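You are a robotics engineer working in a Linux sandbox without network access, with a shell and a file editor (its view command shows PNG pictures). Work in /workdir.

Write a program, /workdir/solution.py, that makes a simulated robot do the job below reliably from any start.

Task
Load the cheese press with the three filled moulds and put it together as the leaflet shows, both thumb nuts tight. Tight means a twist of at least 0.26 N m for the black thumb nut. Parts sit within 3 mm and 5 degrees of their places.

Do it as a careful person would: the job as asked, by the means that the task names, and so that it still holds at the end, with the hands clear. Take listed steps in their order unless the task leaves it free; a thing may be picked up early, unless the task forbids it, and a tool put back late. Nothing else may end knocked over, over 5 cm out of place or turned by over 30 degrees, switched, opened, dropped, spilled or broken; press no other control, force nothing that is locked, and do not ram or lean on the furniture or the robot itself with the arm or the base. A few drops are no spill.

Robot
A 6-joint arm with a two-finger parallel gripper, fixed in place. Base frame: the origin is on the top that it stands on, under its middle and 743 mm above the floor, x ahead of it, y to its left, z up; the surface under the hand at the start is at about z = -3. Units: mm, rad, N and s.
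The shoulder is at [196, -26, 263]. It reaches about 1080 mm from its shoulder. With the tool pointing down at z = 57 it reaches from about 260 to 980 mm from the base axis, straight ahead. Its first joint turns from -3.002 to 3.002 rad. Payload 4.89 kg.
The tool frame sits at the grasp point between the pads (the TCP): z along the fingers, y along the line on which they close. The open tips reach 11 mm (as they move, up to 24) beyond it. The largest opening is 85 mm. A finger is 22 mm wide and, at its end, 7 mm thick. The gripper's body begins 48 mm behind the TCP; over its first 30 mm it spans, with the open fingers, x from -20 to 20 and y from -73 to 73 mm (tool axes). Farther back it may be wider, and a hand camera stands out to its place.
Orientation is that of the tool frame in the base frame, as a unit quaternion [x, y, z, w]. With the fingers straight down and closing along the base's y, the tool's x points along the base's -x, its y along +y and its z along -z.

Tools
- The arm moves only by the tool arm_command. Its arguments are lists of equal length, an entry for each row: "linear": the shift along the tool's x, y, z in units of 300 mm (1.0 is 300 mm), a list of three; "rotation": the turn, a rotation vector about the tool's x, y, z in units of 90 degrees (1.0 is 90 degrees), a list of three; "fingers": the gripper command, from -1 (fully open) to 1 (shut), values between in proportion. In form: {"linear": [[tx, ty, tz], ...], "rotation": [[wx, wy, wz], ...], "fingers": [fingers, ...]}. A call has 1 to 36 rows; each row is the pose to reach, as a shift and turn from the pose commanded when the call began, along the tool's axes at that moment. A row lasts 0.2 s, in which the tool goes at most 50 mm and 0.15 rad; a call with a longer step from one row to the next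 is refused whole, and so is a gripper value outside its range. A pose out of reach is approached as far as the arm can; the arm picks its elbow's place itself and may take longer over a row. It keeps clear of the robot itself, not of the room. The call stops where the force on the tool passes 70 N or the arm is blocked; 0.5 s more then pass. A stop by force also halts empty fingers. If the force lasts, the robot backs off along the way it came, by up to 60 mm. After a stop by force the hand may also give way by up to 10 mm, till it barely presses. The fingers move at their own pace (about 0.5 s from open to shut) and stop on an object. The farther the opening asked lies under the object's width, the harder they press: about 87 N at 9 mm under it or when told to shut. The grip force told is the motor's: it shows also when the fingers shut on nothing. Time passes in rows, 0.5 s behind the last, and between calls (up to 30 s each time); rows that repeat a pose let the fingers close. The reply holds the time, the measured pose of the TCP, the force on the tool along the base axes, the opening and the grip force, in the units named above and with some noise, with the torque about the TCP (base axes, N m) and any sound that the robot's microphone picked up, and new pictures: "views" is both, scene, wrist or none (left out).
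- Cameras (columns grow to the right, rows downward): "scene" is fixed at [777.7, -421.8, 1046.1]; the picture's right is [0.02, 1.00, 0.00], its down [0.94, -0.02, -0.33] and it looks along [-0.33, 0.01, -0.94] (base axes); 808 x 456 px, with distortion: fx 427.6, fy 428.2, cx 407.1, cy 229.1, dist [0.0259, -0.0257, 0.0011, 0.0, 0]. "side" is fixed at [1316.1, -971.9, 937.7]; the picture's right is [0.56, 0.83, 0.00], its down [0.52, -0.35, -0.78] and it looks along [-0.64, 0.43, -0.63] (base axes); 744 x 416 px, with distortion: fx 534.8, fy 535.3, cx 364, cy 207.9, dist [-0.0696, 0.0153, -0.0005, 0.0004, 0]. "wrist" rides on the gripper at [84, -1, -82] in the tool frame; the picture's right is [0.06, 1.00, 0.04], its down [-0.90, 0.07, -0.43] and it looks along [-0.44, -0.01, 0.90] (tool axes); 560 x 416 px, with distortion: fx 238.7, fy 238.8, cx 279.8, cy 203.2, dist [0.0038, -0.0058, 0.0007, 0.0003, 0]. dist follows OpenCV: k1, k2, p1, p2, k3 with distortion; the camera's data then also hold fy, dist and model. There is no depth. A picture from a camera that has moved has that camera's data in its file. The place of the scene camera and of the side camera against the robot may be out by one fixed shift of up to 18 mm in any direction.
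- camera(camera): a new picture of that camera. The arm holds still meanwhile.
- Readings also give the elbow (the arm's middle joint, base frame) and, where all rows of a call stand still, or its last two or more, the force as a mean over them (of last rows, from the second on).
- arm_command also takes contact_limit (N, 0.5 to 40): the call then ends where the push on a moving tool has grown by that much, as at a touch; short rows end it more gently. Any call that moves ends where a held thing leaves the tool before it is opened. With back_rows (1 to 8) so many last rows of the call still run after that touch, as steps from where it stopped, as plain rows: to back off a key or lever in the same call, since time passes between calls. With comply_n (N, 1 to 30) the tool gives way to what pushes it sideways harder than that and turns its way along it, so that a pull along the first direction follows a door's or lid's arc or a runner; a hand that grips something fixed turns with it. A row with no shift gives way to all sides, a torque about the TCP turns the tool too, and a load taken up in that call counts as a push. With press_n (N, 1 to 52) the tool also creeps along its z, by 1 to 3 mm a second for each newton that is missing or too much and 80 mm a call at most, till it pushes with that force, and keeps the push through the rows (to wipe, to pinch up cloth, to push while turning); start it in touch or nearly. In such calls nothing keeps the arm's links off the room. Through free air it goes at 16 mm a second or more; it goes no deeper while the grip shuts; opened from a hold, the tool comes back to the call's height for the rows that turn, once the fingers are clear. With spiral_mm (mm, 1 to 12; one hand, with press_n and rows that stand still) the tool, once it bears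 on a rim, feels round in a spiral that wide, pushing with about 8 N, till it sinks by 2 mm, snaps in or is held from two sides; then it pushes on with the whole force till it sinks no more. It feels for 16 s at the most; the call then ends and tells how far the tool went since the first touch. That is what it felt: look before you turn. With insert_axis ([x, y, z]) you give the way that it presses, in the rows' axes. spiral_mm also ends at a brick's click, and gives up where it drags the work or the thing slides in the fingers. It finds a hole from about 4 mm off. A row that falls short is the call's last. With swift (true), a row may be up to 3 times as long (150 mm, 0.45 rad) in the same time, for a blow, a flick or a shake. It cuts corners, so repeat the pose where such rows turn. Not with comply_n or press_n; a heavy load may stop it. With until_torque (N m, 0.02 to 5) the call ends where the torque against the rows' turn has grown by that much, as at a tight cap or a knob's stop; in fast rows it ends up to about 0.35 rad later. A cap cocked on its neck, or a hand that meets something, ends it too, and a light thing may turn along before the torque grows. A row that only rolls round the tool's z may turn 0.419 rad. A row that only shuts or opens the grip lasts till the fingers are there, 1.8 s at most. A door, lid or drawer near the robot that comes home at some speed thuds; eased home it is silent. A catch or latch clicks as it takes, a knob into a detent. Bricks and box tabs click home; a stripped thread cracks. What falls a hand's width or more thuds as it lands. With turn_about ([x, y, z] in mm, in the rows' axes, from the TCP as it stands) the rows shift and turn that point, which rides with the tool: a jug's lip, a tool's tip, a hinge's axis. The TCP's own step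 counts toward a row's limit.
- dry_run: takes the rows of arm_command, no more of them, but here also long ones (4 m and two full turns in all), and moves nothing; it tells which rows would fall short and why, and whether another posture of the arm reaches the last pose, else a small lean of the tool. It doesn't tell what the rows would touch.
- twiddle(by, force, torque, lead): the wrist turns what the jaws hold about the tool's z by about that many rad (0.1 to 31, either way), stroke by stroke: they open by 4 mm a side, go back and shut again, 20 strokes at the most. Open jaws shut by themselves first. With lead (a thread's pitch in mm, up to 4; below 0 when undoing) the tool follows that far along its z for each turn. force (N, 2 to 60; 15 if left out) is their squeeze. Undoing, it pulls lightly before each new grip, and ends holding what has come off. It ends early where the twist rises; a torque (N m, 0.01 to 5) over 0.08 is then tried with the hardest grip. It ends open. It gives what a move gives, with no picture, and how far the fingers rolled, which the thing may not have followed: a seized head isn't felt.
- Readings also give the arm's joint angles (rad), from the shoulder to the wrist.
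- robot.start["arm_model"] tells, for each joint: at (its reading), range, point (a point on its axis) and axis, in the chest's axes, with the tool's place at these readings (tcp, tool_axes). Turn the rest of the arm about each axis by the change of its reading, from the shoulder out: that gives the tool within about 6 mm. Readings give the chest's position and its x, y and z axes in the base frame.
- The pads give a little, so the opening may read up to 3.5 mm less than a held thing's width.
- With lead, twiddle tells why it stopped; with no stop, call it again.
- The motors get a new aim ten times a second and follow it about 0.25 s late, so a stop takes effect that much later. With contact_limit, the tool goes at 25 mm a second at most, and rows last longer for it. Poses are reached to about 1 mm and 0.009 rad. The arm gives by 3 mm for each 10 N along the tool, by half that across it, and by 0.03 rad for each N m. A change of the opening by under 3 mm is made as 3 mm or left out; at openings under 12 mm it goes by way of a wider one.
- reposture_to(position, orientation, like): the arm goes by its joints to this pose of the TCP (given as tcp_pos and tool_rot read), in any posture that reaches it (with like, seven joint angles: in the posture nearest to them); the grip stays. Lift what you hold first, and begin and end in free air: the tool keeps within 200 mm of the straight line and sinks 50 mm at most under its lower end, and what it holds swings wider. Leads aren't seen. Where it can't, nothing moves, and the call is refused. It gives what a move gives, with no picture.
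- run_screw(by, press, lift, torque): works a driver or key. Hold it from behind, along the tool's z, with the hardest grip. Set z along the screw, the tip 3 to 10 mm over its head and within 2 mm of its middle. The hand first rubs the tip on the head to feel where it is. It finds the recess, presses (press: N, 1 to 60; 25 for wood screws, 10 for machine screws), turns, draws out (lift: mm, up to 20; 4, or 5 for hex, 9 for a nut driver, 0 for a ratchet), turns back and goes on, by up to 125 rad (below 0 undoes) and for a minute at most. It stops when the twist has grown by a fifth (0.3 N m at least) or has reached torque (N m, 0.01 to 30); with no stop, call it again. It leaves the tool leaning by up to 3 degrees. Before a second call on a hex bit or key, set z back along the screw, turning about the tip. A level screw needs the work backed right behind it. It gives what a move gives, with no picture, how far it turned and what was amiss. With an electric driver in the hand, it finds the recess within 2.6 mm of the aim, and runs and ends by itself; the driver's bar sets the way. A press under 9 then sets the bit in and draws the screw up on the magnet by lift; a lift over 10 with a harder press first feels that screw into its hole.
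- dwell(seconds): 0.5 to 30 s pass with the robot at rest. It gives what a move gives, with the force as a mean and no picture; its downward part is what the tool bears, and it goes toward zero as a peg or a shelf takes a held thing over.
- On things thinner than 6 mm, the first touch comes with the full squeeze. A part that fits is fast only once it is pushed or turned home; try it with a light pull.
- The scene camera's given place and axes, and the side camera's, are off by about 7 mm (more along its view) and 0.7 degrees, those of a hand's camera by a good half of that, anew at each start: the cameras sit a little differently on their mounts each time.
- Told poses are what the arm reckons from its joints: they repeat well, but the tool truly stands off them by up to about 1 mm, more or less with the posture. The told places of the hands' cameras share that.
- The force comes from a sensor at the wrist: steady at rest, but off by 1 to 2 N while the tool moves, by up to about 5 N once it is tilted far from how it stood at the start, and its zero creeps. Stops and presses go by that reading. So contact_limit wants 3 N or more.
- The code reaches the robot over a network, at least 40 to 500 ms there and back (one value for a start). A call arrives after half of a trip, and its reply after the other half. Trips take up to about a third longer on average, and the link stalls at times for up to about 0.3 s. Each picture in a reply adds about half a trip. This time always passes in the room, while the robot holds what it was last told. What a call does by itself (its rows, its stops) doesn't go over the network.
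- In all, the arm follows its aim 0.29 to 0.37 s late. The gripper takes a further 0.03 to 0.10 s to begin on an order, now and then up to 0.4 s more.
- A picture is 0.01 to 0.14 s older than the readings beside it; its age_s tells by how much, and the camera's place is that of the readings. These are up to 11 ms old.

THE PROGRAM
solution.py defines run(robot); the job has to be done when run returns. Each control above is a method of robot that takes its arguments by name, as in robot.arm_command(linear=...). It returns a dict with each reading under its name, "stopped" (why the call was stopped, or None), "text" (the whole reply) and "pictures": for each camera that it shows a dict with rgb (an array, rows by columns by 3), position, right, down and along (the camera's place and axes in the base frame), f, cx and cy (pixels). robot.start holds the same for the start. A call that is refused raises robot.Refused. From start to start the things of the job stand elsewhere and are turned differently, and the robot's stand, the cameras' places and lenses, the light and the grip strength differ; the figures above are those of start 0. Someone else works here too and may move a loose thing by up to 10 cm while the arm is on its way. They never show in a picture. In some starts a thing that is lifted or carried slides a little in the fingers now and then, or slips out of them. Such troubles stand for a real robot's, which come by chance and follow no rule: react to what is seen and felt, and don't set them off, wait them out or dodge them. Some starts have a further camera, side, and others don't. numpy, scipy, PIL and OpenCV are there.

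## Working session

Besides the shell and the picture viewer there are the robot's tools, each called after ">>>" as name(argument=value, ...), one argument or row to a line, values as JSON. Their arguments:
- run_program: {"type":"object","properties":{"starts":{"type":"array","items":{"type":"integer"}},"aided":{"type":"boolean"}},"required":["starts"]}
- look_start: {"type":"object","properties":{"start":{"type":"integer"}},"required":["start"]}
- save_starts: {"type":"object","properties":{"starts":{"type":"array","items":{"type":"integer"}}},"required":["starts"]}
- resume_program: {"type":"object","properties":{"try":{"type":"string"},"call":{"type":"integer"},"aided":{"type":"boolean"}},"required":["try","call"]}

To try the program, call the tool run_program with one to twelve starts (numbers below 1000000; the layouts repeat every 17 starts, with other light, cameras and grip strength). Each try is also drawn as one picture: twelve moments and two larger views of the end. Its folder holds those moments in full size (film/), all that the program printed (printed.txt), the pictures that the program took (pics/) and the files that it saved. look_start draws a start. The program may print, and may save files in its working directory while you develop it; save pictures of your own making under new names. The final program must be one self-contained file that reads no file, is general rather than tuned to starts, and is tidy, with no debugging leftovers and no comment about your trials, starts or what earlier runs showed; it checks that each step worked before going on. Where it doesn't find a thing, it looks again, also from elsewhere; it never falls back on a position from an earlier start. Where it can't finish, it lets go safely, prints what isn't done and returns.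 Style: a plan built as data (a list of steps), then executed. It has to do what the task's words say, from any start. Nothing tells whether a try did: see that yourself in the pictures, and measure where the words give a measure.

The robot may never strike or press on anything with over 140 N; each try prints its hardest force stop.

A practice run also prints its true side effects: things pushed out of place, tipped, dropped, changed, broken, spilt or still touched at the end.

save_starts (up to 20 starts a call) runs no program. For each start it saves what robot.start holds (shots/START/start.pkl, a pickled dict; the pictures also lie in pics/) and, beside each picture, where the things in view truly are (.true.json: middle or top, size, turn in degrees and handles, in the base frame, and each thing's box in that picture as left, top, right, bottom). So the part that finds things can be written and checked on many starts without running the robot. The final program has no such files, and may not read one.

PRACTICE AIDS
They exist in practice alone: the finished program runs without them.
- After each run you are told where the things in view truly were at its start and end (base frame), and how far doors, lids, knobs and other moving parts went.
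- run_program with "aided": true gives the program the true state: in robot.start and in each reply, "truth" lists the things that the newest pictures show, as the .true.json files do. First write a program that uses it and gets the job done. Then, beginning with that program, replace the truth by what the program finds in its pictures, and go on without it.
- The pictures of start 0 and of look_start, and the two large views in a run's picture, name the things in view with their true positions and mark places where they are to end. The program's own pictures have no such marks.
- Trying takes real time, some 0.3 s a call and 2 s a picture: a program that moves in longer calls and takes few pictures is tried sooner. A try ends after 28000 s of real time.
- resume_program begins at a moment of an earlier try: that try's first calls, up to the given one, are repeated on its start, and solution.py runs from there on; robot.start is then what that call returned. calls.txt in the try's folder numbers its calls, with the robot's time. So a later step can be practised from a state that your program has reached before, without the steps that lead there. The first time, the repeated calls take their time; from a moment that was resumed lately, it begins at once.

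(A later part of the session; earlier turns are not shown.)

```bash
cd /workdir && wc dev/*.py && cat dev/a_head.py dev/b_arm.py dev/c_shapes.py
```

```text
    88    284   2078 dev/a_head.py
   163   1028   8074 dev/b_arm.py
   253   1422  10780 dev/c_shapes.py
   167   1072   8618 dev/d_see.py
    83    370   6353 dev/debug.py
    28     72   1676 dev/e1.py
    39    173   2556 dev/e2.py
   245   1709  13481 dev/e_find.py
    16     61    845 dev/exp1.py
    26    122   1650 dev/exp2.py
    10     25    454 dev/exp3.py
    18     77   1165 dev/exp_head.py
   371   2322  19760 dev/f_cell.py
   599   3481  29967 dev/g_job.py
    33    110   2085 dev/load.py
    33    115   1871 dev/mini.py
  2172  12443 111413 total
"""Loads the cheese press and puts it together in the order of its leaflet.

Lengths are in mm. A pose is a 4 x 4 matrix. A part's own frame has its origin in the middle of its
underside and x along its length. All parts share one scale, which is measured on the press base.
"""
import contextlib
import itertools
from collections import namedtuple

import cv2
import numpy as np
from scipy import ndimage
from scipy.spatial import ConvexHull
from scipy.spatial.transform import Rotation

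UP = np.array([0.0, 0.0, 1.0])


class Trouble(Exception):
    """A step did not work out. The weight is the share of the step's tries that this uses up."""

    def __init__(self, message, weight=0.125):
        super().__init__(message)
        self.weight = weight


# ---------------------------------------------------------------------------------------- poses

def pose(at=(0, 0, 0), turn=(0, 0, 0)):
    T = np.eye(4)
    T[:3, :3] = cv2.Rodrigues(np.array(turn, float))[0]
    T[:3, 3] = at
    return T


def upright(at, yaw=0.0):
    return pose(at, (0, 0, yaw))


def hand(at, yaw, lean=0.0):
    """A tool pose with the fingers down and the camera toward yaw; a lean below 0 raises the camera."""
    return upright(at, yaw) @ pose(turn=(0, lean, 0)) @ np.diag([1.0, -1.0, -1.0, 1.0])


def inverse(T):
    out = np.eye(4)
    out[:3, :3] = T[:3, :3].T
    out[:3, 3] = -T[:3, 3] @ T[:3, :3]
    return out


def apply(T, points):
    return np.asarray(points, float) @ T[:3, :3].T + T[:3, 3]


def shifted(T, by):
    out = T.copy()
    out[:3, 3] += by
    return out


def turn_of(T):
    return Rotation.from_matrix(T[:3, :3]).as_rotvec()


def yaw_of(T):
    return np.arctan2(T[1, 0], T[0, 0])


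def tilt_of(T):
    return np.arccos(np.clip(T[2, 2], -1, 1))


def wrap(angle, period=2 * np.pi):
    return (angle + period / 2) % period - period / 2


def norm(v):
    return np.linalg.norm(v, axis=-1)


def unit(v):
    return v / np.maximum(norm(v), 1e-9)[..., None]


def heading(angle):
    return np.stack([np.cos(angle), np.sin(angle), np.zeros_like(angle)], -1)


# ------------------------------------------------------------------------------------------ arm

class Linkage:
    """The arm's links and limits in its elbow-up posture, taken from the robot's own model."""

    def __init__(self, start):
        model = start["arm_model"]
        chest = np.array(start["chest position"], float)
        point, axis = np.array(model["point"]) + chest, np.array(model["axis"])
        side = unit(axis[1])
        self.origin = point[0]
        self.upper = norm(np.cross(point[3] - point[1], side))
        self.fore = norm(np.cross(point[4] - point[3], side))
        self.upper_side, self.fore_side, self.wrist_side = (point[[1, 3, 6]] - point[0]) @ side
        self.wrist = norm(np.cross(point[6] - point[5], axis[6]))
        self.tool = (np.array(model["tcp"]) + chest - point[5]) @ axis[6]
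        self.roll_limit = model["range"][6][1] - 0.08

    def solve(self, T, spare=8.0):
        """The last joint's angle and the links as (end, end, radius), or None out of reach."""
        z = T[:3, 2]
        head = T[:3, 3] - self.tool * z
        out = head - self.origin
        if norm(out[:2]) < self.wrist_side + 100:
            return None
        pan = np.arctan2(out[1], out[0]) - np.arcsin(self.wrist_side / norm(out[:2]))
        ahead, side = heading(pan), heading(pan + np.pi / 2)
        if abs(side @ z) > 0.85:
            return None
        back = unit(np.cross(side, z))
        neck = head + self.wrist * back
        x, y = (neck - self.origin) @ ahead, neck[2] - self.origin[2]
        span = np.hypot(x, y)
        if not 150 < span < self.upper + self.fore - spare:
            return None
        lift = np.arctan2(y, x) + np.arccos((self.upper ** 2 + span ** 2 - self.fore ** 2) / (2 * self.upper * span))
        elbow = self.origin + self.upper * (np.cos(lift) * ahead + np.sin(lift) * UP)
        wrist = neck - (self.wrist_side - self.fore_side) * side
        links = [(self.origin + self.upper_side * side, elbow + self.upper_side * side, 62),
                 (elbow + self.upper_side * side, elbow + self.fore_side * side, 66),
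                 (elbow + self.fore_side * side, wrist, 48), (wrist - 20 * side, neck, 50),
                 (neck + 20 * back, head, 50), (head - 20 * z, T[:3, 3] - 135 * z, 42)]
        return np.arctan2(np.cross(back, T[:3, 0]) @ z, back @ T[:3, 0]), links

    def reaches(self, T, spare=8.0):
        state = self.solve(T, spare)
        return state is not None and abs(state[0]) < self.roll_limit

    def line(self, A, B, step):
        """Poses from A to B, turning the way that the last joint allows; None if there is no such way."""
        swing = np.cross(A[:3, 2], B[:3, 2])
        swing = unit(swing) * np.arctan2(norm(swing), A[:3, 2] @ B[:3, 2])
        roll = turn_of(inverse(pose(turn=swing) @ A) @ B)[2]
        first, last = self.solve(A, 0), self.solve(B, 2)
        if last is None or abs(last[0]) > self.roll_limit + 0.05:
            return None
        if first is not None:
            roll += 2 * np.pi * np.round((last[0] - first[0] - roll) / (2 * np.pi))
        way = B[:3, 3] - A[:3, 3]
        count = int(np.ceil(max(norm(way) / step, (norm(swing) + abs(roll)) / 0.14, 1)))
        poses = []
        for share in np.arange(1, count + 1) / count:
            T = pose(turn=share * swing) @ A @ pose(turn=(0, 0, share * roll))
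            T[:3, 3] = A[:3, 3] + share * way
            poses.append(T)
        return poses


def line_distance(points, a, b):
    share = np.clip((points - a) @ (b - a) / ((b - a) @ (b - a)), 0, 1)
    return norm(points - a - share[:, None] * (b - a))


class Arm:
    """Moves the tool and keeps the latest readings.

    T is the measured pose. Rows count from the commanded pose, which no reading tells: aim is its estimate.
    """

    def __init__(self, robot):
        self.robot = robot
        self.linkage = Linkage(robot.start)
        self.fingers = -1.0
        self.note(robot.start)

    def note(self, reply, aim=None):
        self.reply = reply
        self.T = pose(reply["tcp_pos"], Rotation.from_quat(reply["tool_rot"]).as_rotvec())
        self.force = np.array(reply.get("mean force", reply["wrist_force"]), float)
        self.moment = np.array(reply["moment"], float)
        self.opening, self.roll = reply["opening"], reply["joint angles"][6]
        noise = np.repeat([0.35 + 0.15 * norm(self.force), 0.003 + 0.02 * norm(self.moment)], 3)
        slopes = np.eye(6)
        slopes[:3, 3:] = np.cross(np.eye(3), self.T[:3, 3]).T
        slopes /= noise[:, None]
        if aim is None or norm((self.T - aim)[:3, 3]) > 4 + 0.4 * norm(self.force):
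            self.aim, self.certainty = self.T, slopes.T @ slopes
        elif norm((aim - self.aim)[:3, 3]) > 10:
            self.certainty = 0.85 * self.certainty + slopes.T @ slopes
            miss = np.r_[(self.T - aim)[:3, 3], turn_of(self.T @ inverse(aim))] / noise
            self.aim = pose(*np.linalg.solve(self.certainty, slopes.T @ miss).reshape(2, 3)) @ aim
        else:
            self.aim = aim

    def follow(self, poses, opening=None, **options):
        """Runs through the poses, a row each. False if it was stopped or fell short."""
        if opening is not None:
            self.fingers = float(np.clip(1 - opening / 42.5, -1, 1))
        for first in range(0, len(poses), 36):
            rows = [inverse(poses[first - 1] if first else self.aim) @ T for T in poses[first:first + 36]]
            turns = []
            for row in rows:
                turn = turn_of(row)
                other = turn - 2 * np.pi * unit(turn)
                turns.append(other if turns and norm(other - turns[-1]) < norm(turn - turns[-1]) else turn)
            reply = self.robot.arm_command(linear=[(row[:3, 3] / 300).tolist() for row in rows],
                                           rotation=[(turn / (np.pi / 2)).tolist() for turn in turns],
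                                           fingers=[self.fingers] * len(rows), **options)
            goal = self.aim @ pose(rows[-1][:3, 3], turns[-1])
            pressed = "press_n" in options
            self.note(reply, None if reply["stopped"] or pressed else goal)
            if reply["stopped"] or (norm((goal - self.T)[:3, 3]) > 15 and not pressed):
                return False
        return True

    def move(self, *goals, step=40.0, **options):
        poses = [self.aim]
        for goal in goals:
            leg = self.linkage.line(poses[-1], goal, step)
            if leg is None:
                raise Trouble("a pose is out of reach")
            poses += leg
        return self.follow(poses[1:] + poses[-1:], **options)

    def shift(self, by, step=40.0, **options):
        count = int(np.ceil(max(norm(np.asarray(by, float)) / step, 1)))
        return self.follow([shifted(self.aim, np.multiply(by, k / count)) for k in range(1, count + 1)], **options)

    def twist(self, angle, step=0.4, **options):
        count = int(np.ceil(max(abs(angle) / step, 1)))
        return self.follow([self.aim @ upright((0, 0, 0), angle * k / count) for k in range(1, count + 1)], **options)

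    def rest(self, rows=2, **options):
        return self.follow([self.aim] * rows, **options)

    def grips(self, width):
        """Whether the fingers press on something of that width."""
        return -4.5 < self.opening - width < 3.5 and self.reply["gripper_force"] > 5

    def hides(self, eye, points, T=None):
        """Which points the arm covers, seen from the eye."""
        T = self.T if T is None else T
        state = self.linkage.solve(T, -5)
        links = (state[1] if state else []) + [(T[:3, 3], apply(T, (0, 0, -130)), 65),
                                               (self.linkage.origin * (1, 1, 0), self.linkage.origin, 130)]
        rays = unit(points - eye)
        hidden = np.zeros(len(points), bool)
        for a, b, radius in links:
            for ball in np.linspace(a, b, 2 + int(norm(b - a) / 40)) - eye:
                hidden |= rays @ ball > np.sqrt(max(ball @ ball - (radius + 12) ** 2, 0))
        return hidden


# --------------------------------------------------------------------------------------- shapes

class Box:
    def __init__(self, x, y, z):
        self.low, self.high = np.sort(np.array([x, y, z], float), axis=1).T

    def edges(self, spacing):
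        for k in range(3):
            count = max(2, int((self.high[k] - self.low[k]) / spacing))
            share = (np.arange(count) + 1) / (count + 1)
            i, j = (k + 1) % 3, (k + 2) % 3
            for a, b in itertools.product((self.low, self.high), repeat=2):
                points = np.empty((count, 3))
                points[:, i], points[:, j] = a[i], b[j]
                points[:, k] = self.low[k] + share * (self.high[k] - self.low[k])
                yield points, np.tile(np.eye(3)[k], (count, 1))

    def outline(self, eye, spacing):
        return ()

    def hides(self, eye, points):
        way = points - eye + 1e-9
        a, b = (self.low + 0.05 - eye) / way, (self.high - 0.05 - eye) / way
        enter, leave = np.minimum(a, b).max(-1), np.maximum(a, b).min(-1)
        return (enter < leave) & (enter < 1) & (leave > 0)

    def distance(self, points):
        out = np.maximum(self.low - points, points - self.high)
        return norm(np.maximum(out, 0)) + np.minimum(out.max(-1), 0)

    def skin(self, spacing):
        axes = [np.linspace(a, b, 2 + int((b - a) / spacing)) for a, b in zip(self.low, self.high)]
        points = np.stack(np.meshgrid(*axes), -1).reshape(-1, 3)
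        return points[self.distance(points) > -1e-6]


class Ring:
    """The rim of a hole or a recess."""

    def __init__(self, radius, z, x=0.0):
        self.radius, self.z, self.middle = radius, np.atleast_1d(z), np.array([x, 0.0, 0.0])

    def edges(self, spacing):
        count = max(20, int(2 * np.pi * self.radius / spacing))
        angle = np.arange(count) * 2 * np.pi / count
        for z in self.z:
            yield self.middle + z * UP + self.radius * heading(angle), heading(angle + np.pi / 2)

    def outline(self, eye, spacing):
        return ()

    def hides(self, eye, points):
        return np.zeros(len(points), bool)

    def skin(self, spacing):
        return np.zeros((0, 3))


class Drum(Ring):
    """A cylinder along z."""

    def widest(self, angle):
        return angle

    def outline(self, eye, spacing):
        x, y = (eye - self.middle)[:2]
        if np.hypot(x, y) > 1.1 * self.radius:
            z = np.linspace(*self.z, 4 + int(np.ptp(self.z) / spacing))[1:-1]
            for sign in (-1, 1):
                angle = self.widest(np.arctan2(y, x) + sign * np.arccos(self.radius / np.hypot(x, y)))
                yield self.middle + self.radius * heading(angle) + z[:, None] * UP, np.tile(UP, (len(z), 1))

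    def hides(self, eye, points, inset=0.05):
        start, way = eye - self.middle, points - eye + 1e-9
        a, b = (way[:, :2] ** 2).sum(1), way[:, :2] @ start[:2]
        root = np.sqrt(np.maximum(b * b - a * (start[:2] @ start[:2] - (self.radius - inset) ** 2), 0))
        low, high = (self.z[0] + 0.05 - eye[2]) / way[:, 2], (self.z[1] - 0.05 - eye[2]) / way[:, 2]
        enter = np.maximum((-b - root) / a, np.minimum(low, high))
        leave = np.minimum((-b + root) / a, np.maximum(low, high))
        return (enter < leave) & (enter < 1) & (leave > 0)

    def skin(self, spacing):
        count = 4 * int(np.ceil(1.6 * self.radius / spacing + 0.5))
        ring = self.middle + self.radius * heading(np.arange(count) * 2 * np.pi / count)
        return np.vstack([ring + z * UP for z in np.linspace(*self.z, 2 + int(np.ptp(self.z) / spacing))])


class Star(Drum):
    """A knob with eight lobes, one of them on x."""

    def __init__(self, radius, flats, z):
        super().__init__(radius, z)
        self.depth = radius - flats

    def edges(self, spacing):
        angle = (np.arange(64) + 0.5) * np.pi / 32
        rim = (self.radius - self.depth * np.abs(np.sin(4 * angle)))[:, None] * heading(angle)
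        for z in self.z:
            yield rim + z * UP, unit(np.roll(rim, -1, 0) - np.roll(rim, 1, 0))

    def widest(self, angle):
        return angle - wrap(angle, np.pi / 4)

    def hides(self, eye, points):
        return super().hides(eye, points, self.depth + 0.05)


class Shape:
    """A thing at scale 1, made of simple solids."""

    def __init__(self, name, solids, spacing):
        self.name, self.solids, self.spacing = name, solids, spacing
        self.lines = [line for solid in solids for line in solid.edges(spacing)]
        self.skin = np.vstack([solid.skin(2 * spacing) for solid in solids])
        self.bounds = Box(*zip(self.skin.min(0), self.skin.max(0)))
        self.length, self.width, self.height = self.bounds.high - self.bounds.low

    def hides(self, eye, points):
        return np.any([solid.hides(eye, points) for solid in self.solids], 0)

    def edges(self, eye):
        """Points, directions and line numbers of the edges that can be seen from the eye."""
        lines = self.lines + [line for solid in self.solids for line in solid.outline(eye, self.spacing)]
        points, along = (np.vstack(column) for column in zip(*lines))
        number = np.repeat(np.arange(len(lines)), [len(line[0]) for line in lines])
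        seen = ~self.hides(eye, points)
        return points[seen], along[seen], number[seen]

    def contour(self, eye):
        """Points on the shape's contour as seen from the eye, and the outward direction at each."""
        points, along, _ = self.edges(eye)
        out = np.cross(along, unit(points - eye))
        left, right = (self.hides(eye, 2 * (points + 2.2 * sign * unit(out)) - eye) for sign in SIGNS)
        return points[left != right], np.where(left[:, None], out, -out)[left != right]


def slab(length, width, z, x=0.0, y=0.0):
    return Box((x - length / 2, x + length / 2), (y - width / 2, y + width / 2), z)


def ramp(x, zero, one):
    return np.clip((x - zero) / (one - zero), 0, 1)


class Kind(Shape):
    """A kind of part.

    colour, side_colour: how well tones (red, blue, light) suit its top and its other faces; period: the
    turn after which it looks the same (0: round); grip: its width between the pads; tips: the height on
    it that the finger tips go down to; squeeze: how far under its width the fingers are sent; halo: the
    radius at which its colour has to be gone. For a part that has fallen, rests: the tilts (degrees) at
    which it can lie; rights: the tilt from which it still drops upright; holds: widths and heights to
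    take it by.
    """

    def __init__(self, name, solids, spacing, colour, side_colour=None, period=0.0, grip=0.0, tips=0.0, squeeze=0.0,
                 halo=0.0, rests=(0,), rights=0, holds=()):
        super().__init__(name, solids, spacing)
        self.colour, self.side_colour, self.period = colour, side_colour or colour, period
        self.grip, self.tips, self.squeeze, self.halo = grip, tips, squeeze, halo
        self.rests, self.rights, self.holds = rests, rights, holds
        self.long = period == np.pi
        self.face = solids[0].high[2] if self.long else self.height


def green(red, blue, light):
    return ramp(np.maximum(red, blue), -0.02, -0.1) * ramp(light, 20, 35)


def white(red, blue, light):
    return ramp(np.hypot(red, blue), 0.22, 0.12) * ramp(light, 70, 120)


def pale(red, blue, light):
    return ramp(np.hypot(red, blue), 0.45, 0.3) * ramp(light, 45, 75)


def cream(red, blue, light):
    return ramp(blue, -0.04, -0.12) * ramp(abs(red - 0.06), 0.2, 0.11)


def bluish(red, blue, light):
    return ramp(blue - red, 0.15, 0.32) * ramp(blue, 0.03, 0.1)


def brown(red, blue, light):
    return ramp(red, 0.1, 0.28) * ramp(blue, -0.03, -0.12)


def reddish(red, blue, light):
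    return np.maximum(ramp((red + 0.8 * blue) * np.sqrt(light), 2.6, 4.4) * ramp(red, 0.2, 0.35), ramp(red, 0.45, 0.65))


def grey(red, blue, light):
    return ramp(np.hypot(red, blue), 0.3, 0.16) * ramp(light, 20, 40)


def black(red, blue, light):
    return ramp(np.hypot(red, blue), 0.4, 0.22) * 1.2 * np.log(270 / (light + 10))


PLATE, POST_X, POST_TOP, PITCH = 10.0, 122.0, 164.0, 68.0
SIGNS = (-1, 1)
BASE = Kind("press base",
            [slab(290, 110, (0, PLATE))]
            + [slab(22, 5, (PLATE, 15.3), 75.6 * a, 33.7 * b) for a in SIGNS for b in SIGNS]
            + [slab(5, 39.5, (PLATE, 15.3), 105.8 * a) for a in SIGNS]
            + [Drum(3.75, (16, POST_TOP), POST_X * a) for a in SIGNS], 3.5, green, period=np.pi)
BLOCK = Kind("drip block", [slab(204.3, 60.3, (0, 18))] + [Ring(25.55, 18, PITCH * k) for k in (-1, 0, 1)], 3.0, white,
             period=np.pi, grip=60, tips=4, squeeze=7)
MOULD = Kind("mould", [Drum(25, (0, 60)), Ring(22, 60)], 2.5, cream, pale,
             grip=50, tips=30, squeeze=4, rests=(0, 90, 180), rights=15, holds=[(50, 34)])
FOLLOWER = Kind("follower", [Drum(21, (0, 10)), Drum(10.9, (10, 38))], 2.0, bluish,
                grip=22, tips=24, squeeze=6, rests=(0, 110, 180), rights=25, holds=[(22, 27), (42, 5)])
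WOOD = Kind("wooden bar", [slab(274, 29.8, (0, 16))] + [Ring(4.75, 16, POST_X * a) for a in SIGNS], 3.0, brown,
            period=np.pi, grip=30, tips=2, squeeze=10)
SPRING = Kind("spring", [Drum(9.4, (0, 32)), Ring(4.6, 32)], 1.6, reddish,
              grip=19, tips=15, squeeze=5, halo=22, rests=(0, 90), rights=10, holds=[(19, 18)])
STEEL = Kind("steel bar", [slab(274, 22.1, (0, 6))] + [Ring(4.9, 6, POST_X * a) for a in SIGNS], 3.0, grey,
             period=np.pi, grip=22, tips=-3, squeeze=10)
NUT = Kind("thumb nut", [Drum(8, (0, 13.5)), Ring(4.2, 0), Star(18.8, 17.25, (13.5, 24.5))], 1.6, black, period=np.pi / 4,
           grip=35, tips=13, squeeze=5, halo=27, rests=(0, 53, 90, 180), rights=10, holds=[(35, 19), (16, 3)])
LEAFLET = Shape("leaflet", [Box((-200, 200), (2, 289), (-0.2, 0.1)), Box((11, 182), (15, 79), (0.1, 0.3))], 6.0)
LEAFLET_SLOPE = np.radians(61.5)


class Thing:
    """A shape with its pose and scale."""

    def __init__(self, kind, T, scale, score=0.0):
        self.kind, self.T, self.scale, self.score = kind, T, scale, score
        self.at = T[:3, 3]
        self.matrix = T @ np.diag([scale, scale, scale, 1.0])
        self.middle = self.point(kind.height / 2 * UP)

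    def moved(self, T):
        return Thing(self.kind, T, self.scale, self.score)

    def turned(self, turn):
        """Turned about its middle; the turn is given in its own axes."""
        middle = self.kind.height / 2 * self.scale * UP
        return self.moved(self.T @ pose(middle, turn) @ pose(-middle))

    def point(self, local):
        return apply(self.matrix, local)

    def local(self, points):
        return apply(np.linalg.inv(self.matrix), points)

    def hides(self, eye, points):
        return self.kind.hides(self.local(eye), self.local(points))
```

```bash
cd /workdir && cat dev/g_job.py | head -c 29000
```

```text
# -------------------------------------------------------------------------------------- the job

# x: the place along the base; entry, seat: the heights of a part's underside where it meets its guide and where it rests.
Step = namedtuple("Step", "action kind x entry seat", defaults=(None, 0.0, 0.0, 0.0))
RECESS, CURD, KNOBS, THREAD = 18.0, 61.0, 99.0, 160.5
LEAD, FREE_TURNS = 1.25, 3.4
SNUG, TIGHT = 0.15, 0.55
LEANS = (-62, 35)

PLAN = (
    [Step("find_press"), Step("find_parts"), Step("fit", BLOCK, 0.0, 15.5, PLATE)]
    + [Step("fit", MOULD, PITCH * k, PLATE + BLOCK.height, RECESS) for k in (0, -1, 1)]
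    + [Step("fit", FOLLOWER, PITCH * k, RECESS + MOULD.height, CURD) for k in (0, -1, 1)]
    + [Step("fit", WOOD, 0.0, POST_TOP + 1, KNOBS)]
    + [Step("fit", SPRING, POST_X * k, POST_TOP + 1, KNOBS + WOOD.height) for k in SIGNS]
    + [Step("fit", STEEL, 0.0, POST_TOP + 1, KNOBS + WOOD.height + SPRING.height)]
    + [Step(action, NUT, POST_X * k, POST_TOP + 1, THREAD) for k in SIGNS for action in ("fit", "run_down")]
    + [Step("level", NUT, POST_X)]
    + [Step("tighten", NUT, POST_X * k) for k in 2 * SIGNS]
    + [Step("stand_back")]
)

# depth: how far the finger tips go down beside the part; slack: by how much they may fall short of that.
Hold = namedtuple("Hold", "price T width depth slack")
Grip = namedtuple("Grip", Hold._fields + ("opening", "close", "far"))


def has_fallen(thing):
    return not thing.kind.long and tilt_of(thing.T) > np.radians(15)


def lowest(thing):
    return thing.point(thing.kind.skin)[:, 2].min()


def righting(held, width):
    """The price of standing a held part up, and the lean of the hand for it."""
    x, y, z = held.T[:3, 2]
    if abs(y) > 0.7:
        return 70, 0.0
    exact = -np.degrees(np.arctan2(x, -z))
    leans = np.append(np.arange(*LEANS), np.clip(exact, *LEANS))
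    left = np.abs(wrap(leans - exact, 360))
    down = np.array([np.sin(np.radians(leans)), 0 * leans, np.cos(np.radians(leans))])
    part = (held.point(held.kind.skin) @ down).max(0)
    depths = [np.maximum(box.low[:, None] * down, box.high[:, None] * down).sum(0) for box in hand_boxes(width)]
    drop, room = depths[0] + 1 - part, np.maximum(part, depths[0]) - np.max(depths[4:], 0)
    prices = (np.where(left > held.kind.rights, 60 + left, 1.2 * left) + 0.1 * np.abs(leans)
              + 4 * np.maximum(drop, 0) + 0.5 * np.maximum(24 - room, 0) ** 2)
    return prices.min(), np.radians(leans[prices.argmin()])


class Job(Cell):
    """The actions of the plan."""

    def __init__(self, robot):
        super().__init__(robot, [step.kind for step in PLAN if step.action == "fit"])
        self.held_seen = self.source = self.grip = None
        self.misses, self.turned = [], {}

    # Taking a part

    def holds_from_above(self, thing):
        kind, scale = thing.kind, thing.scale
        if kind.long:
            yaws, slides = (0, np.pi), np.arange(-40, 41, 10)
        else:
            yaws, slides = np.radians(np.arange(0, 360, 15)), (0,)
        tips = max(kind.tips * scale, 1 if thing.at[2] - self.base.at[2] < 15 * scale else -3)
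        pad = 14.0 if kind is MOULD else 8.0
        depth = kind.height * scale - tips
        for lean, yaw, slide in itertools.product(range(0, -51, -5), yaws, slides):
            slant = np.radians(lean)
            height = tips + pad * np.cos(slant) + 11 * abs(np.sin(slant)) * (kind.long or kind is NUT)
            T = (thing.T @ hand(slide * heading(yaw) + height * UP, yaw, slant)
                 @ pose((0, 0, pad - finger_reach(kind.grip * scale))))
            price = (8 - lean if lean else 0) + 0.3 * abs(slide + 20 * (kind is BLOCK))
            yield Hold(price, T, kind.grip * scale, depth, 0.4 * depth - 0.6 * min(tips, 0))

    @staticmethod
    def holds_when_fallen(thing):
        """Across the part's axis, leaning so that it can be stood up; or by its ends, to lay it elsewhere."""
        kind, scale, axis, floor = thing.kind, thing.scale, thing.T[:3, 2], lowest(thing)
        skin = thing.point(kind.skin)
        for yaw in np.arctan2(axis[1], axis[0]) + np.radians(np.arange(0, 360, 15)):
            along = abs(heading(yaw + np.pi / 2) @ axis)
            ways = (itertools.product(kind.holds, range(LEANS[1], LEANS[0], -5)) if along < 0.1 else
                    itertools.product([(kind.height, kind.height / 2)], (0, -15, -30)) if along > 0.98 else ())
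            for (width, height), lean in ways:
                width, spot, slant = width * scale, thing.point(height * UP), np.radians(lean)
                room = (spot[2] - floor - 1 - 11 * abs(np.sin(slant))) / np.cos(slant)
                for pad in {min(room, 8.0), min(room, 3.5)} if room > -2.5 else ():
                    T = hand(spot, yaw, slant) @ pose((0, 0, pad - finger_reach(width)))
                    depth = pad + ((spot - skin) @ T[:3, 2]).max()
                    price = 15 - 1.5 * pad + 0.1 * abs(lean) + righting(thing.moved(inverse(T) @ thing.T), width)[0]
                    yield Hold(price, T, width, depth, 0.55 * depth if along > 0.5 else max(pad - 1, 2.5))

    def plan_grip(self, thing, step):
        """The best hold, with the opening to come with and two poses to look from on the way."""
        points = self.obstacles(but=thing)
        near = points[norm(points - thing.at) < 260]
        skin, fallen = thing.point(thing.kind.skin), has_fallen(thing)
        misses = [T[:3, 1] for T in self.misses if norm(T[:3, 3] - thing.middle) < 55]
        best = None
        for hold in (self.holds_when_fallen if fallen else self.holds_from_above)(thing):
            T, limit = hold.T, best.price if best else np.inf
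            price = hold.price + 45 * sum((T[:3, 1] @ line) ** 2 for line in misses)
            if price >= limit or not self.linkage.reaches(T, 12):
                continue
            close = T @ pose((0, 0, -65))
            far = close if fallen else self.raised(T @ pose((0 if thing.kind.long else -50, 0, -150)), 0)
            if not (self.linkage.reaches(close) and self.linkage.reaches(far, 5)):
                continue
            price += abs(self.linkage.solve(T)[0] - self.arm.roll) + max(self.arm_cost(U, points) for U in (T, close, far))
            if thing.kind is BLOCK and price < limit:
                price += self.plan_seat(thing.moved(inverse(T) @ thing.T), step)[0]
            if fallen:
                wider = skin[np.abs((skin - T[:3, 3]) @ T[:3, 1]) > hold.width / 2 + 3]
                price += 8 * max(0, 2 - self.gaps(T, hold.width + 6, wider)[0]) ** 2
            for spare, extra in ((18, 0), (12, 3), (7, 10)):
                opening = min(hold.width + spare, WIDE)
                extra += 2 * spare * bool(misses)
                if price + extra < limit:
                    fingers, body = np.min([self.gaps(U, opening, near) for U in (T, T @ pose((0, 0, -25)), close)], 0)
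                    total = price + extra + 2 * max(0, 5 - fingers) ** 2 + 0.5 * max(0, 12 - body) ** 2
                    if total < limit:
                        limit, best = total, Grip(total, *hold[1:], opening, close, far)
        if not best:
            raise Trouble(f"the {thing.kind.name} is out of reach")
        return best

    def shows_well(self, thing, view):
        """How well the picture agrees with the part being where it is thought to be."""
        others = [other for other in self.loose + self.fixtures() if norm(other.at - thing.at) > 12 or other.kind is not thing.kind]
        return refine(thing, [view], 0.2, 0.2, 0.002, reaches=(3, 2), others=others).score

    def close_in(self, guess, step):
        """Comes close over an upright part and measures it from two places. None if it is not there."""
        kind = guess.kind
        self.travel(self.plan_grip(guess, step).far, WIDE)
        far = self.look()
        self.scan(far, guess.at, 170)
        thing = min(self.all_of(kind), key=lambda thing: norm(thing.at - guess.at), default=None)
        if not thing or norm(thing.at - guess.at) > 40:
            return None
        self.travel(self.plan_grip(thing, step).close)
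        close = self.look()
        others = [other for other in self.loose + self.fixtures() if other is not thing]
        exact = refine(thing, [far, close], tilt=0.05 if kind.long else 0, reaches=(8, 6, 4, 3, 2, 2), others=others)
        if self.is_odd(exact) or self.shows_well(exact, close) < 0.42:
            exact = self.inspect(thing)
        self.loose.remove(thing)
        return exact

    def approach(self, step):
        """Finds and measures the part of the step's kind that is best taken next; one on the press comes first."""
        kind = step.kind
        for _ in range(5):
            if self.stray is not None or not self.all_of(kind):
                self.hunt(kind)
            if not self.all_of(kind):
                raise Trouble(f"no {kind.name} was found", 0.5)
            guess = min(self.all_of(kind), key=lambda thing: (BASE.bounds.distance(self.base.local(thing.middle)) > 0,
                                                              self.plan_grip(thing, step).price))
            if self.is_odd(guess):
                thing = self.inspect(guess)
                self.loose.remove(guess)
            else:
                thing = self.close_in(guess, step)
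            if thing:
                if tilt_of(thing.T) < (0.025 if kind.long else 0.06):
                    top = kind.face * thing.scale * UP
                    thing = thing.moved(upright(apply(thing.T, top) - top, yaw_of(thing.T)))
                self.loose.append(thing)
                return thing
            if len(self.all_of(kind)) < self.missing(kind):
                self.stray = guess.at
        raise Trouble(f"the {kind.name} is not where it seemed to be", 0.25)

    def reach_for(self, thing, grip):
        """Brings the open fingers down around the part."""
        arm, kind = self.arm, thing.kind
        if norm(turn_of(inverse(arm.T) @ grip.close)) > 0.1 or norm((arm.T - grip.close)[:3, 3]) > 25:
            self.travel(grip.close)
        arm.move(grip.T @ pose((0, 0, -grip.depth - 16)), step=12.0, opening=grip.opening)
        if self.shows_well(thing, self.look()) < 0.25:
            raise Trouble(f"the {kind.name} has moved")
        if not arm.move(grip.T, step=3.0, contact_limit=6):
            if (inverse(arm.T) @ grip.T)[2, 3] > grip.slack:
                self.misses.append(grip.T)
                raise Trouble(f"the fingers met something beside the {kind.name}")
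            arm.shift(-(finger_reach(grip.width) - finger_reach(arm.opening) + 0.3) * arm.T[:3, 2])
        if self.shows_well(thing, self.look()) < 0.2:
            raise Trouble(f"the {kind.name} has moved")

    def take(self, thing, step):
        kind, arm = thing.kind, self.arm
        grip = self.plan_grip(thing, step)
        try:
            self.reach_for(thing, grip)
            arm.rest(opening=grip.width - kind.squeeze)
            if not arm.grips(grip.width):
                self.misses.append(grip.T)
                raise Trouble(f"the fingers did not close on the {kind.name}")
        except Trouble:
            arm.rest(opening=grip.opening)
            arm.move(grip.close, step=15.0)
            raise
        view = self.look()
        if not kind.long and not self.is_odd(thing):
            self.free_spots.append(thing.at)
        self.loose.remove(thing)
        self.source, self.grip, self.misses = thing, grip, []
        self.held = self.centred(thing.moved(inverse(view.tool) @ thing.T))
        self.held_seen = self.see_held(view, self.held, 0.1, (4, 3, 2, 2))
        arm.move(self.raised(grip.T, grip.T[2, 3] + 8), self.raised(grip.close, grip.T[2, 3] + 50), step=15.0)
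        self.check_hold(self.look())

    @staticmethod
    def centred(held):
        """A part in the tool frame, as the closing pads leave it."""
        if abs(held.T[1, 2]) > 0.7:
            return held
        angle = np.arctan2(held.T[1, 1], held.T[1, 0])
        if held.kind.long:
            angle -= wrap(angle - np.pi / 2, np.pi)
        pivot = held.point((0, 0, held.kind.face))
        turn = np.cross(held.T[:3, :3] @ heading(angle), (0, 1, 0))
        return held.moved(pose(pivot * (1, 0, 1), turn) @ pose(-pivot) @ held.T)

    @staticmethod
    def see_held(view, held, freedom, reaches, start=(0, 0, 0)):
        """Where the picture shows the held part, in the tool frame; start is a first guess of its slide (x, z, tip)."""
        pads = np.array([0, 0, finger_reach(view.opening) - 8])

        def trial(x):
            return held.moved(pose(pads + x[:3] + (start[0], 0, start[1]), x[3:] + (0, start[2], 0)) @ pose(-pads) @ held.T)

        fit = Fit(held.kind, [view], lambda x, _: inverse(view.T) @ view.tool @ trial(x).matrix,
                  np.multiply((3, 0.5, 3, 0.003, 0.03, 0.005), freedom), reaches)
        seen = trial(fit.x)
        seen.score = fit.support
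        return seen

    def check_hold(self, view):
        """Follows a slide of the part in the fingers. True if there was none to be seen."""
        kind = self.held.kind
        if not self.holds_part():
            raise Trouble(f"the {kind.name} has left the fingers")
        if kind in (WOOD, STEEL):
            return True
        same = self.see_held(view, self.held_seen, 0.3, (2, 2))
        starts = [(0, 0, 0), (0, 4, 0), (0, 9, 0), (4, 0, 0), (-4, 0, 0), (0, 2, 0.1), (0, 2, -0.1)]
        seen = max((self.see_held(view, self.held_seen, 1, (6, 4, 3, 2, 2), start) for start in starts), key=lambda thing: thing.score)
        old, new = (view.project(apply(view.tool, thing.point(kind.skin))) for thing in (self.held_seen, seen))
        if seen.score < same.score + 0.15 or np.median(norm(new - old)) < 2.5:
            return True
        self.held = self.held.moved(seen.T @ inverse(self.held_seen.T) @ self.held.T)
        self.held_seen = seen
        return False

    def let_go(self):
        arm = self.arm
        arm.rest(opening=min(arm.opening + 10, WIDE))
        self.held = None
        arm.shift(-45 * arm.T[:3, 2], step=15.0)

    def lift_off(self, step):
        """Draws the held part back from its guide, or leaves it there if it sticks."""
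        if not self.arm.shift((step.entry + 22 - self.felt()) * self.base.scale * UP, step=3.0, contact_limit=12):
            self.leave()
            raise Trouble(f"the {step.kind.name} sticks on its way in")

    def plan_rest(self):
        """The tool pose that stands the held part, as upright as may be, on a spot that was cleared before."""
        if self.held.kind.long:
            return self.source.T @ inverse(self.held.T)
        points, lean = self.obstacles(), righting(self.held, self.grip.width)[1]
        options = []
        for (number, spot), yaw in itertools.product(enumerate(self.free_spots), np.radians(np.arange(0, 360, 15))):
            part = self.held.moved(hand((0, 0, 0), yaw, lean) @ self.held.T)
            T = hand(spot - np.r_[part.middle[:2], lowest(part)], yaw, lean)
            poses = [T, shifted(T, 35 * UP), T @ pose((0, 0, -45))]
            if tilt_of(part.T) > np.radians(part.kind.rights + 1):
                again = hand(spot + part.kind.width / 2 * UP, np.arctan2(*part.T[1::-1, 2]), 0.45) @ pose((0, 0, -18))
                poses += [again @ upright((0, 0, -rise), turn) for rise, turn in ((0, 0), (65, 0.25), (65, -0.25))]
            if all(self.linkage.reaches(U) for U in poses):
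                near = points[norm(points - spot) < 280]
                room = norm((near - spot)[:, :2]).min(initial=100.0) - part.kind.width / 2
                fingers, body = np.min([self.gaps(U, self.grip.width + 10, near) for U in poses], 0)
                price = 0.1 * max(0, 30 - room) ** 2 + 2 * max(0, 8 - fingers) ** 2 + 0.5 * max(0, 15 - body) ** 2
                price += max(self.arm_cost(U, points) for U in poses) + abs(self.linkage.solve(T)[0] - self.arm.roll)
                options.append((price + 0.02 * norm(spot - self.source.at) + number, number, T))
        if not options:
            raise Trouble(f"there is no place to stand the {self.held.kind.name}")
        _, number, T = min(options, key=lambda option: option[0])
        self.free_spots.append(self.free_spots.pop(number))
        return T

    def set_down(self):
        """Stands the held part on the table, to be taken anew."""
        for _ in range(3):
            T = self.plan_rest()
            self.travel(self.raised(T, T[2, 3] + 35))
            if self.check_hold(self.look()):
                break
        if self.arm.move(shifted(T, 13 * UP), step=3.0, contact_limit=6):
            self.arm.move(shifted(T, -8 * UP), step=1.0, contact_limit=4)
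        thing = self.held.moved(self.arm.T @ self.held.T)
        if tilt_of(thing.T) < np.radians(thing.kind.rights + 1):
            thing = thing.moved(upright(np.r_[thing.at[:2], lowest(thing)], yaw_of(thing.T)))
        self.loose.append(thing)
        self.let_go()

    def holds_part(self):
        return self.held and self.arm.grips(self.grip.width)

    def leave(self):
        """Opens the hand, and notes where to look for the part that was in it."""
        if self.held:
            self.stray = apply(self.arm.T, self.held.middle)
        self.let_go()

    def clear(self):
        """Ends whatever went wrong with the hand open and lifted."""
        for _ in range(2):
            if self.holds_part():
                with contextlib.suppress(Trouble):
                    return self.set_down()
        if self.holds_part():
            self.arm.shift(-HIGH * UP, step=3.0, contact_limit=5)
        self.leave()

    # Seating it

    def plan_seat(self, held, step):
        """The price of the best way to hold the part in its seat, and the part's turn on the base for it."""
        points = np.vstack([thing.point(thing.kind.skin) for thing in self.fixtures()])
        opening = held.kind.grip * held.scale + 10
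        best = (np.inf, 0.0)
        for turn in (0, np.pi) if held.kind.long else np.radians(np.arange(0, 360, 10)):
            T = self.seat_pose(held, step, turn, step.seat)
            above = self.seat_pose(held, step, turn, step.entry + 25)
            if self.linkage.reaches(T) and self.linkage.reaches(above):
                angle = self.linkage.solve(T)[0]
                price = 5 * abs(angle + 2) if held.kind is NUT else abs(angle - self.arm.roll)
                price += 4 * max(0, -np.sign(step.x) * T[:3, 0] @ self.base.T[:3, 0])
                if price < best[0]:
                    fingers, body = np.min([self.gaps(U, opening, points) for U in (T, above)], 0)
                    price += self.arm_cost(T, points) + 2 * max(0, 4 - fingers) ** 2 + 0.5 * max(0, 16 - body) ** 2
                    best = min(best, (price, turn))
        return best

    def seat_pose(self, held, step, turn, height):
        return self.base.T @ upright(np.array([step.x, 0, height]) * self.base.scale, turn) @ inverse(held.T)

    def felt(self):
        """The height of the held part's underside on the press."""
        return self.base.local((self.arm.T @ self.held.T)[:3, 3])[2]

    def line_up(self, step):
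        """Holds the part just over its guide."""
        spots = np.array([[x, 0, 0] for x in ((-POST_X, POST_X) if step.kind.long else (step.x,))])
        for _ in range(4):
            price, turn = self.plan_seat(self.held, step)
            if price == np.inf:
                raise Trouble(f"the place of the {step.kind.name} is out of reach")
            self.travel(self.seat_pose(self.held, step, turn, step.entry + 22))
            view = self.look()
            if all([self.check_hold(view), self.check_base(view, spots)]):
                break
        self.arm.move(self.seat_pose(self.held, step, turn, step.entry + 9), step=8.0)

    def feel_in(self, width):
        self.arm.rest(press_n=8, spiral_mm=width, insert_axis=(-UP @ self.arm.aim[:3, :3]).tolist())

    def lower(self, step, width):
        """Lowers the part into its seat, feeling for the way in where it catches. True if it got there."""
        seated = step.seat + min(6, 0.55 * (step.entry - step.seat))
        for _ in range(8):
            height = self.felt()
            if height > max(step.entry - 5, step.seat + 16):
                goal, pace, limit = step.entry - 6, 1.0, 5
            elif height > step.seat + 16:
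                goal, pace, limit = step.seat + 10, 3.0, 10
            else:
                goal, pace, limit = step.seat - 10, 1.0, 7
            if self.arm.shift((goal - height) * self.base.scale * UP, step=pace, contact_limit=limit):
                if goal < step.seat:
                    return False
                continue
            height = self.felt()
            if not self.holds_part():
                raise Trouble(f"the {step.kind.name} has left the fingers")
            if step.kind is NUT:
                if width > 2.5:
                    self.feel_in(width - 1.5)
                return self.start_thread(step)
            if height < seated:
                return True
            self.feel_in(width)
            if self.felt() > height - 0.7 or self.felt() < seated:
                return self.felt() < min(step.entry - 2, step.seat + 11)
        return False

    def in_place(self, step):
        return Thing(step.kind, self.base.T @ pose(np.array([step.x, 0, step.seat]) * self.base.scale), self.base.scale)

    def sits(self, thing, step):
        """Whether a part, as it was seen, is in the step's place."""
        off = thing.middle - self.in_place(step).middle
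        askew = thing.kind.long and abs(wrap(yaw_of(thing.T) - yaw_of(self.base.T), np.pi)) > 0.03
        return norm(off[:2]) < 3.5 and abs(off[2] - 1) < 4 and tilt_of(thing.T) < 0.09 and not askew

    def seat(self, step):
        for width in (2.5, 4, 6):
            self.line_up(step)
            if self.lower(step, width):
                return
            self.lift_off(step)
        raise Trouble(f"the {step.kind.name} does not go into its place")

    def check_seat(self, step):
        """Looks at the part that was let go, and from all sides if there is a doubt."""
        view = self.look()
        self.check_base(view, np.array([[step.x, 0, 0]]))
        seen = refine(self.in_place(step), [view], 1, 2, 0.01, reaches=(4, 3, 2), others=self.fixtures())
        if seen.score > 0.4 and self.sits(seen, step):
            return
        thing = self.inspect(seen)
        if thing and not self.sits(thing, step):
            self.loose.append(thing)
            raise Trouble(f"the {step.kind.name} does not sit in its place")
        if not thing and seen.score < 0.15:
            self.stray = seen.at
            raise Trouble(f"the {step.kind.name} is not in its place")

    def fit(self, step):
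        """Brings a part to its place. One that has fallen over is stood up first."""
        for _ in range(6):
            thing = self.approach(step)
            if self.sits(thing, step) and step.kind is not NUT:
                self.loose.remove(thing)
                break
            self.take(thing, step)
            if has_fallen(thing):
                self.set_down()
                continue
            self.seat(step)
            self.held = None
            if step.kind is not NUT:
                self.let_go()
                self.check_seat(step)
            break
        else:
            raise Trouble(f"the {step.kind.name} does not stay upright")
        self.fitted[step.kind, step.x] = self.in_place(step)

    # The thumb nuts

    def start_thread(self, step):
        """Turns the nut onto its post. True if it then withstands a light pull."""
        arm, before = self.arm, self.arm.roll
        angle = min(self.linkage.roll_limit - 0.3 - before, 5.0)
        axis = (arm.T @ self.held.T)[:3, 3]
        about = [upright(axis, -turn) @ pose(-axis) @ arm.aim for turn in np.linspace(0, angle, 37)[1:]]
        arm.follow([shifted(T, -(0.8 + LEAD * angle / (2 * np.pi) * k / 36) * UP) for k, T in enumerate(about)], until_torque=0.3)
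        self.turned[step.x] = angle if not arm.reply["stopped"] else arm.roll - before
        arm.shift(4 * UP, step=1.0)
        arm.rest()
        holds = arm.force[2] < -3.5
        if holds:
            arm.shift(-3 * UP)
        return holds

    def follow_nut(self, step):
        """The closed fingers tell where the nut is along the line on which they close."""
        across = self.arm.T[:3, 1] * (1, 1, 0)
        self.move_base(shifted(self.base.T, across * (across @ (self.arm.T[:3, 3] - self.base.point((step.x, 0, 0))))))

    def grip_nut(self, step, squeeze=6):
        """Takes a nut on its post anew, with the wrist wound back."""
        arm, scale = self.arm, self.base.scale
        width = NUT.grip * scale

        def wound():
            at = self.base.point((step.x, 0, THREAD + NUT.tips - 2))
            T = hand(at + (finger_reach(width) - LEAD * self.turned[step.x] / (2 * np.pi)) * UP, 0)
            return T @ upright((0, 0, 0), 0.15 - self.linkage.roll_limit - self.linkage.solve(T)[0])

        arm.rest(1, opening=width + 12)
        if norm((wound() - arm.T)[:3, 3]) > 25:
            arm.shift(-45 * arm.T[:3, 2], step=15.0)
            for _ in range(3):
                self.travel(shifted(wound(), 45 * UP))
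                if self.check_base(self.look(), np.array([[step.x, 0, 0]])):
                    break
            if not arm.move(wound(), step=5.0, contact_limit=8):
                raise Trouble("the fingers do not get around a thumb nut")
        else:
            back = self.linkage.solve(wound())[0] - arm.roll
            arm.move(wound() @ upright((0, 0, 0), -back))
            arm.twist(back)
        arm.rest(1, opening=width - squeeze)
        if not arm.grips(width):
            raise Trouble("the fingers did not close on a thumb nut")
        self.follow_nut(step)

    def screw(self, step, angle, pace):
        """Turns a nut on by the angle, in strokes. False if it came to bear before."""
        arm, goal = self.arm, self.turned[step.x] + angle
        while self.turned[step.x] < goal - 0.2:
            self.grip_nut(step)
            before = arm.roll
            free = arm.twist(min(goal - self.turned[step.x], self.linkage.roll_limit - 0.1 - before), pace, until_torque=SNUG)
            self.turned[step.x] += arm.roll - before
            self.follow_nut(step)
            if not free:
                return False
        return True

    def run_down(self, step):
        """Runs a nut down to just over the steel bar: one nut alone would tip the bars."""
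        self.screw(step, 2 * np.pi * FREE_TURNS - self.turned[step.x], 0.4)

    def level(self, step):
        """Turns one nut until the tipping bars meet the other, then sets both to where the bars lie level."""
        if self.screw(step, 8 * np.pi, 0.2):
            raise Trouble("a thumb nut does not come to bear")
        pivot = PITCH + FOLLOWER.grip / 2
        back = (self.turned[step.x] - self.turned[-step.x]) * (POST_X - pivot) / (2 * POST_X) + 0.3
        even = self.turned[step.x] - back
        while self.turned[step.x] > even + 0.1:
            if self.arm.roll - (self.turned[step.x] - even) < -self.linkage.roll_limit:
                width = NUT.grip * self.base.scale
                self.arm.rest(1, opening=width + 12)
                self.arm.twist(self.linkage.roll_limit - 0.1 - self.arm.roll)
                self.arm.rest(1, opening=width - 6)
            angle = min(self.turned[step.x] - even, self.arm.roll + self.linkage.roll_limit)
            self.arm.twist(-angle)
            self.turned[step.x] -= angle
        self.screw(step._replace(x=-step.x), 4 * np.pi * FREE_TURNS, 0.2)

    def press_yaw(self):
        """How the press is turned, as seen from where the hand is."""
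        seen = self.see_base([self.look()], self.base, (5, 4, 3, 2, 2))
        return wrap(yaw_of(seen.T) - yaw_of(self.base.T)) if seen.score > 0.3 else np.nan

    def tighten(self, step):
        """Turns a nut on in small steps, until it resists with the full twist or takes the press along."""
        arm = self.arm
        twists, first = [0.0], np.nan
        for count in range(130):
            angle = 0.02 if max(twists[-3:]) > 1.3 * SNUG or count < 3 else 0.06 if max(twists[-2:]) > 0.08 else 0.15
            if not count or arm.roll + angle > self.linkage.roll_limit:
                self.grip_nut(step, 10)
                arm.shift(-3 * UP)
            arm.twist(angle, 0.1)
            self.turned[step.x] += angle
            twists.append(arm.moment[2])
            if not arm.grips(NUT.grip * self.base.scale):
                raise Trouble("the fingers came off a thumb nut")
            if np.mean(twists[-3:]) > TIGHT or twists[-1] > 1.35 * TIGHT:
                break
            if count % 4 == 0 and max(twists[-4:]) > 2.2 * SNUG:
                yaw = self.press_yaw()
                first = yaw if np.isnan(first) else first
                if firs
```

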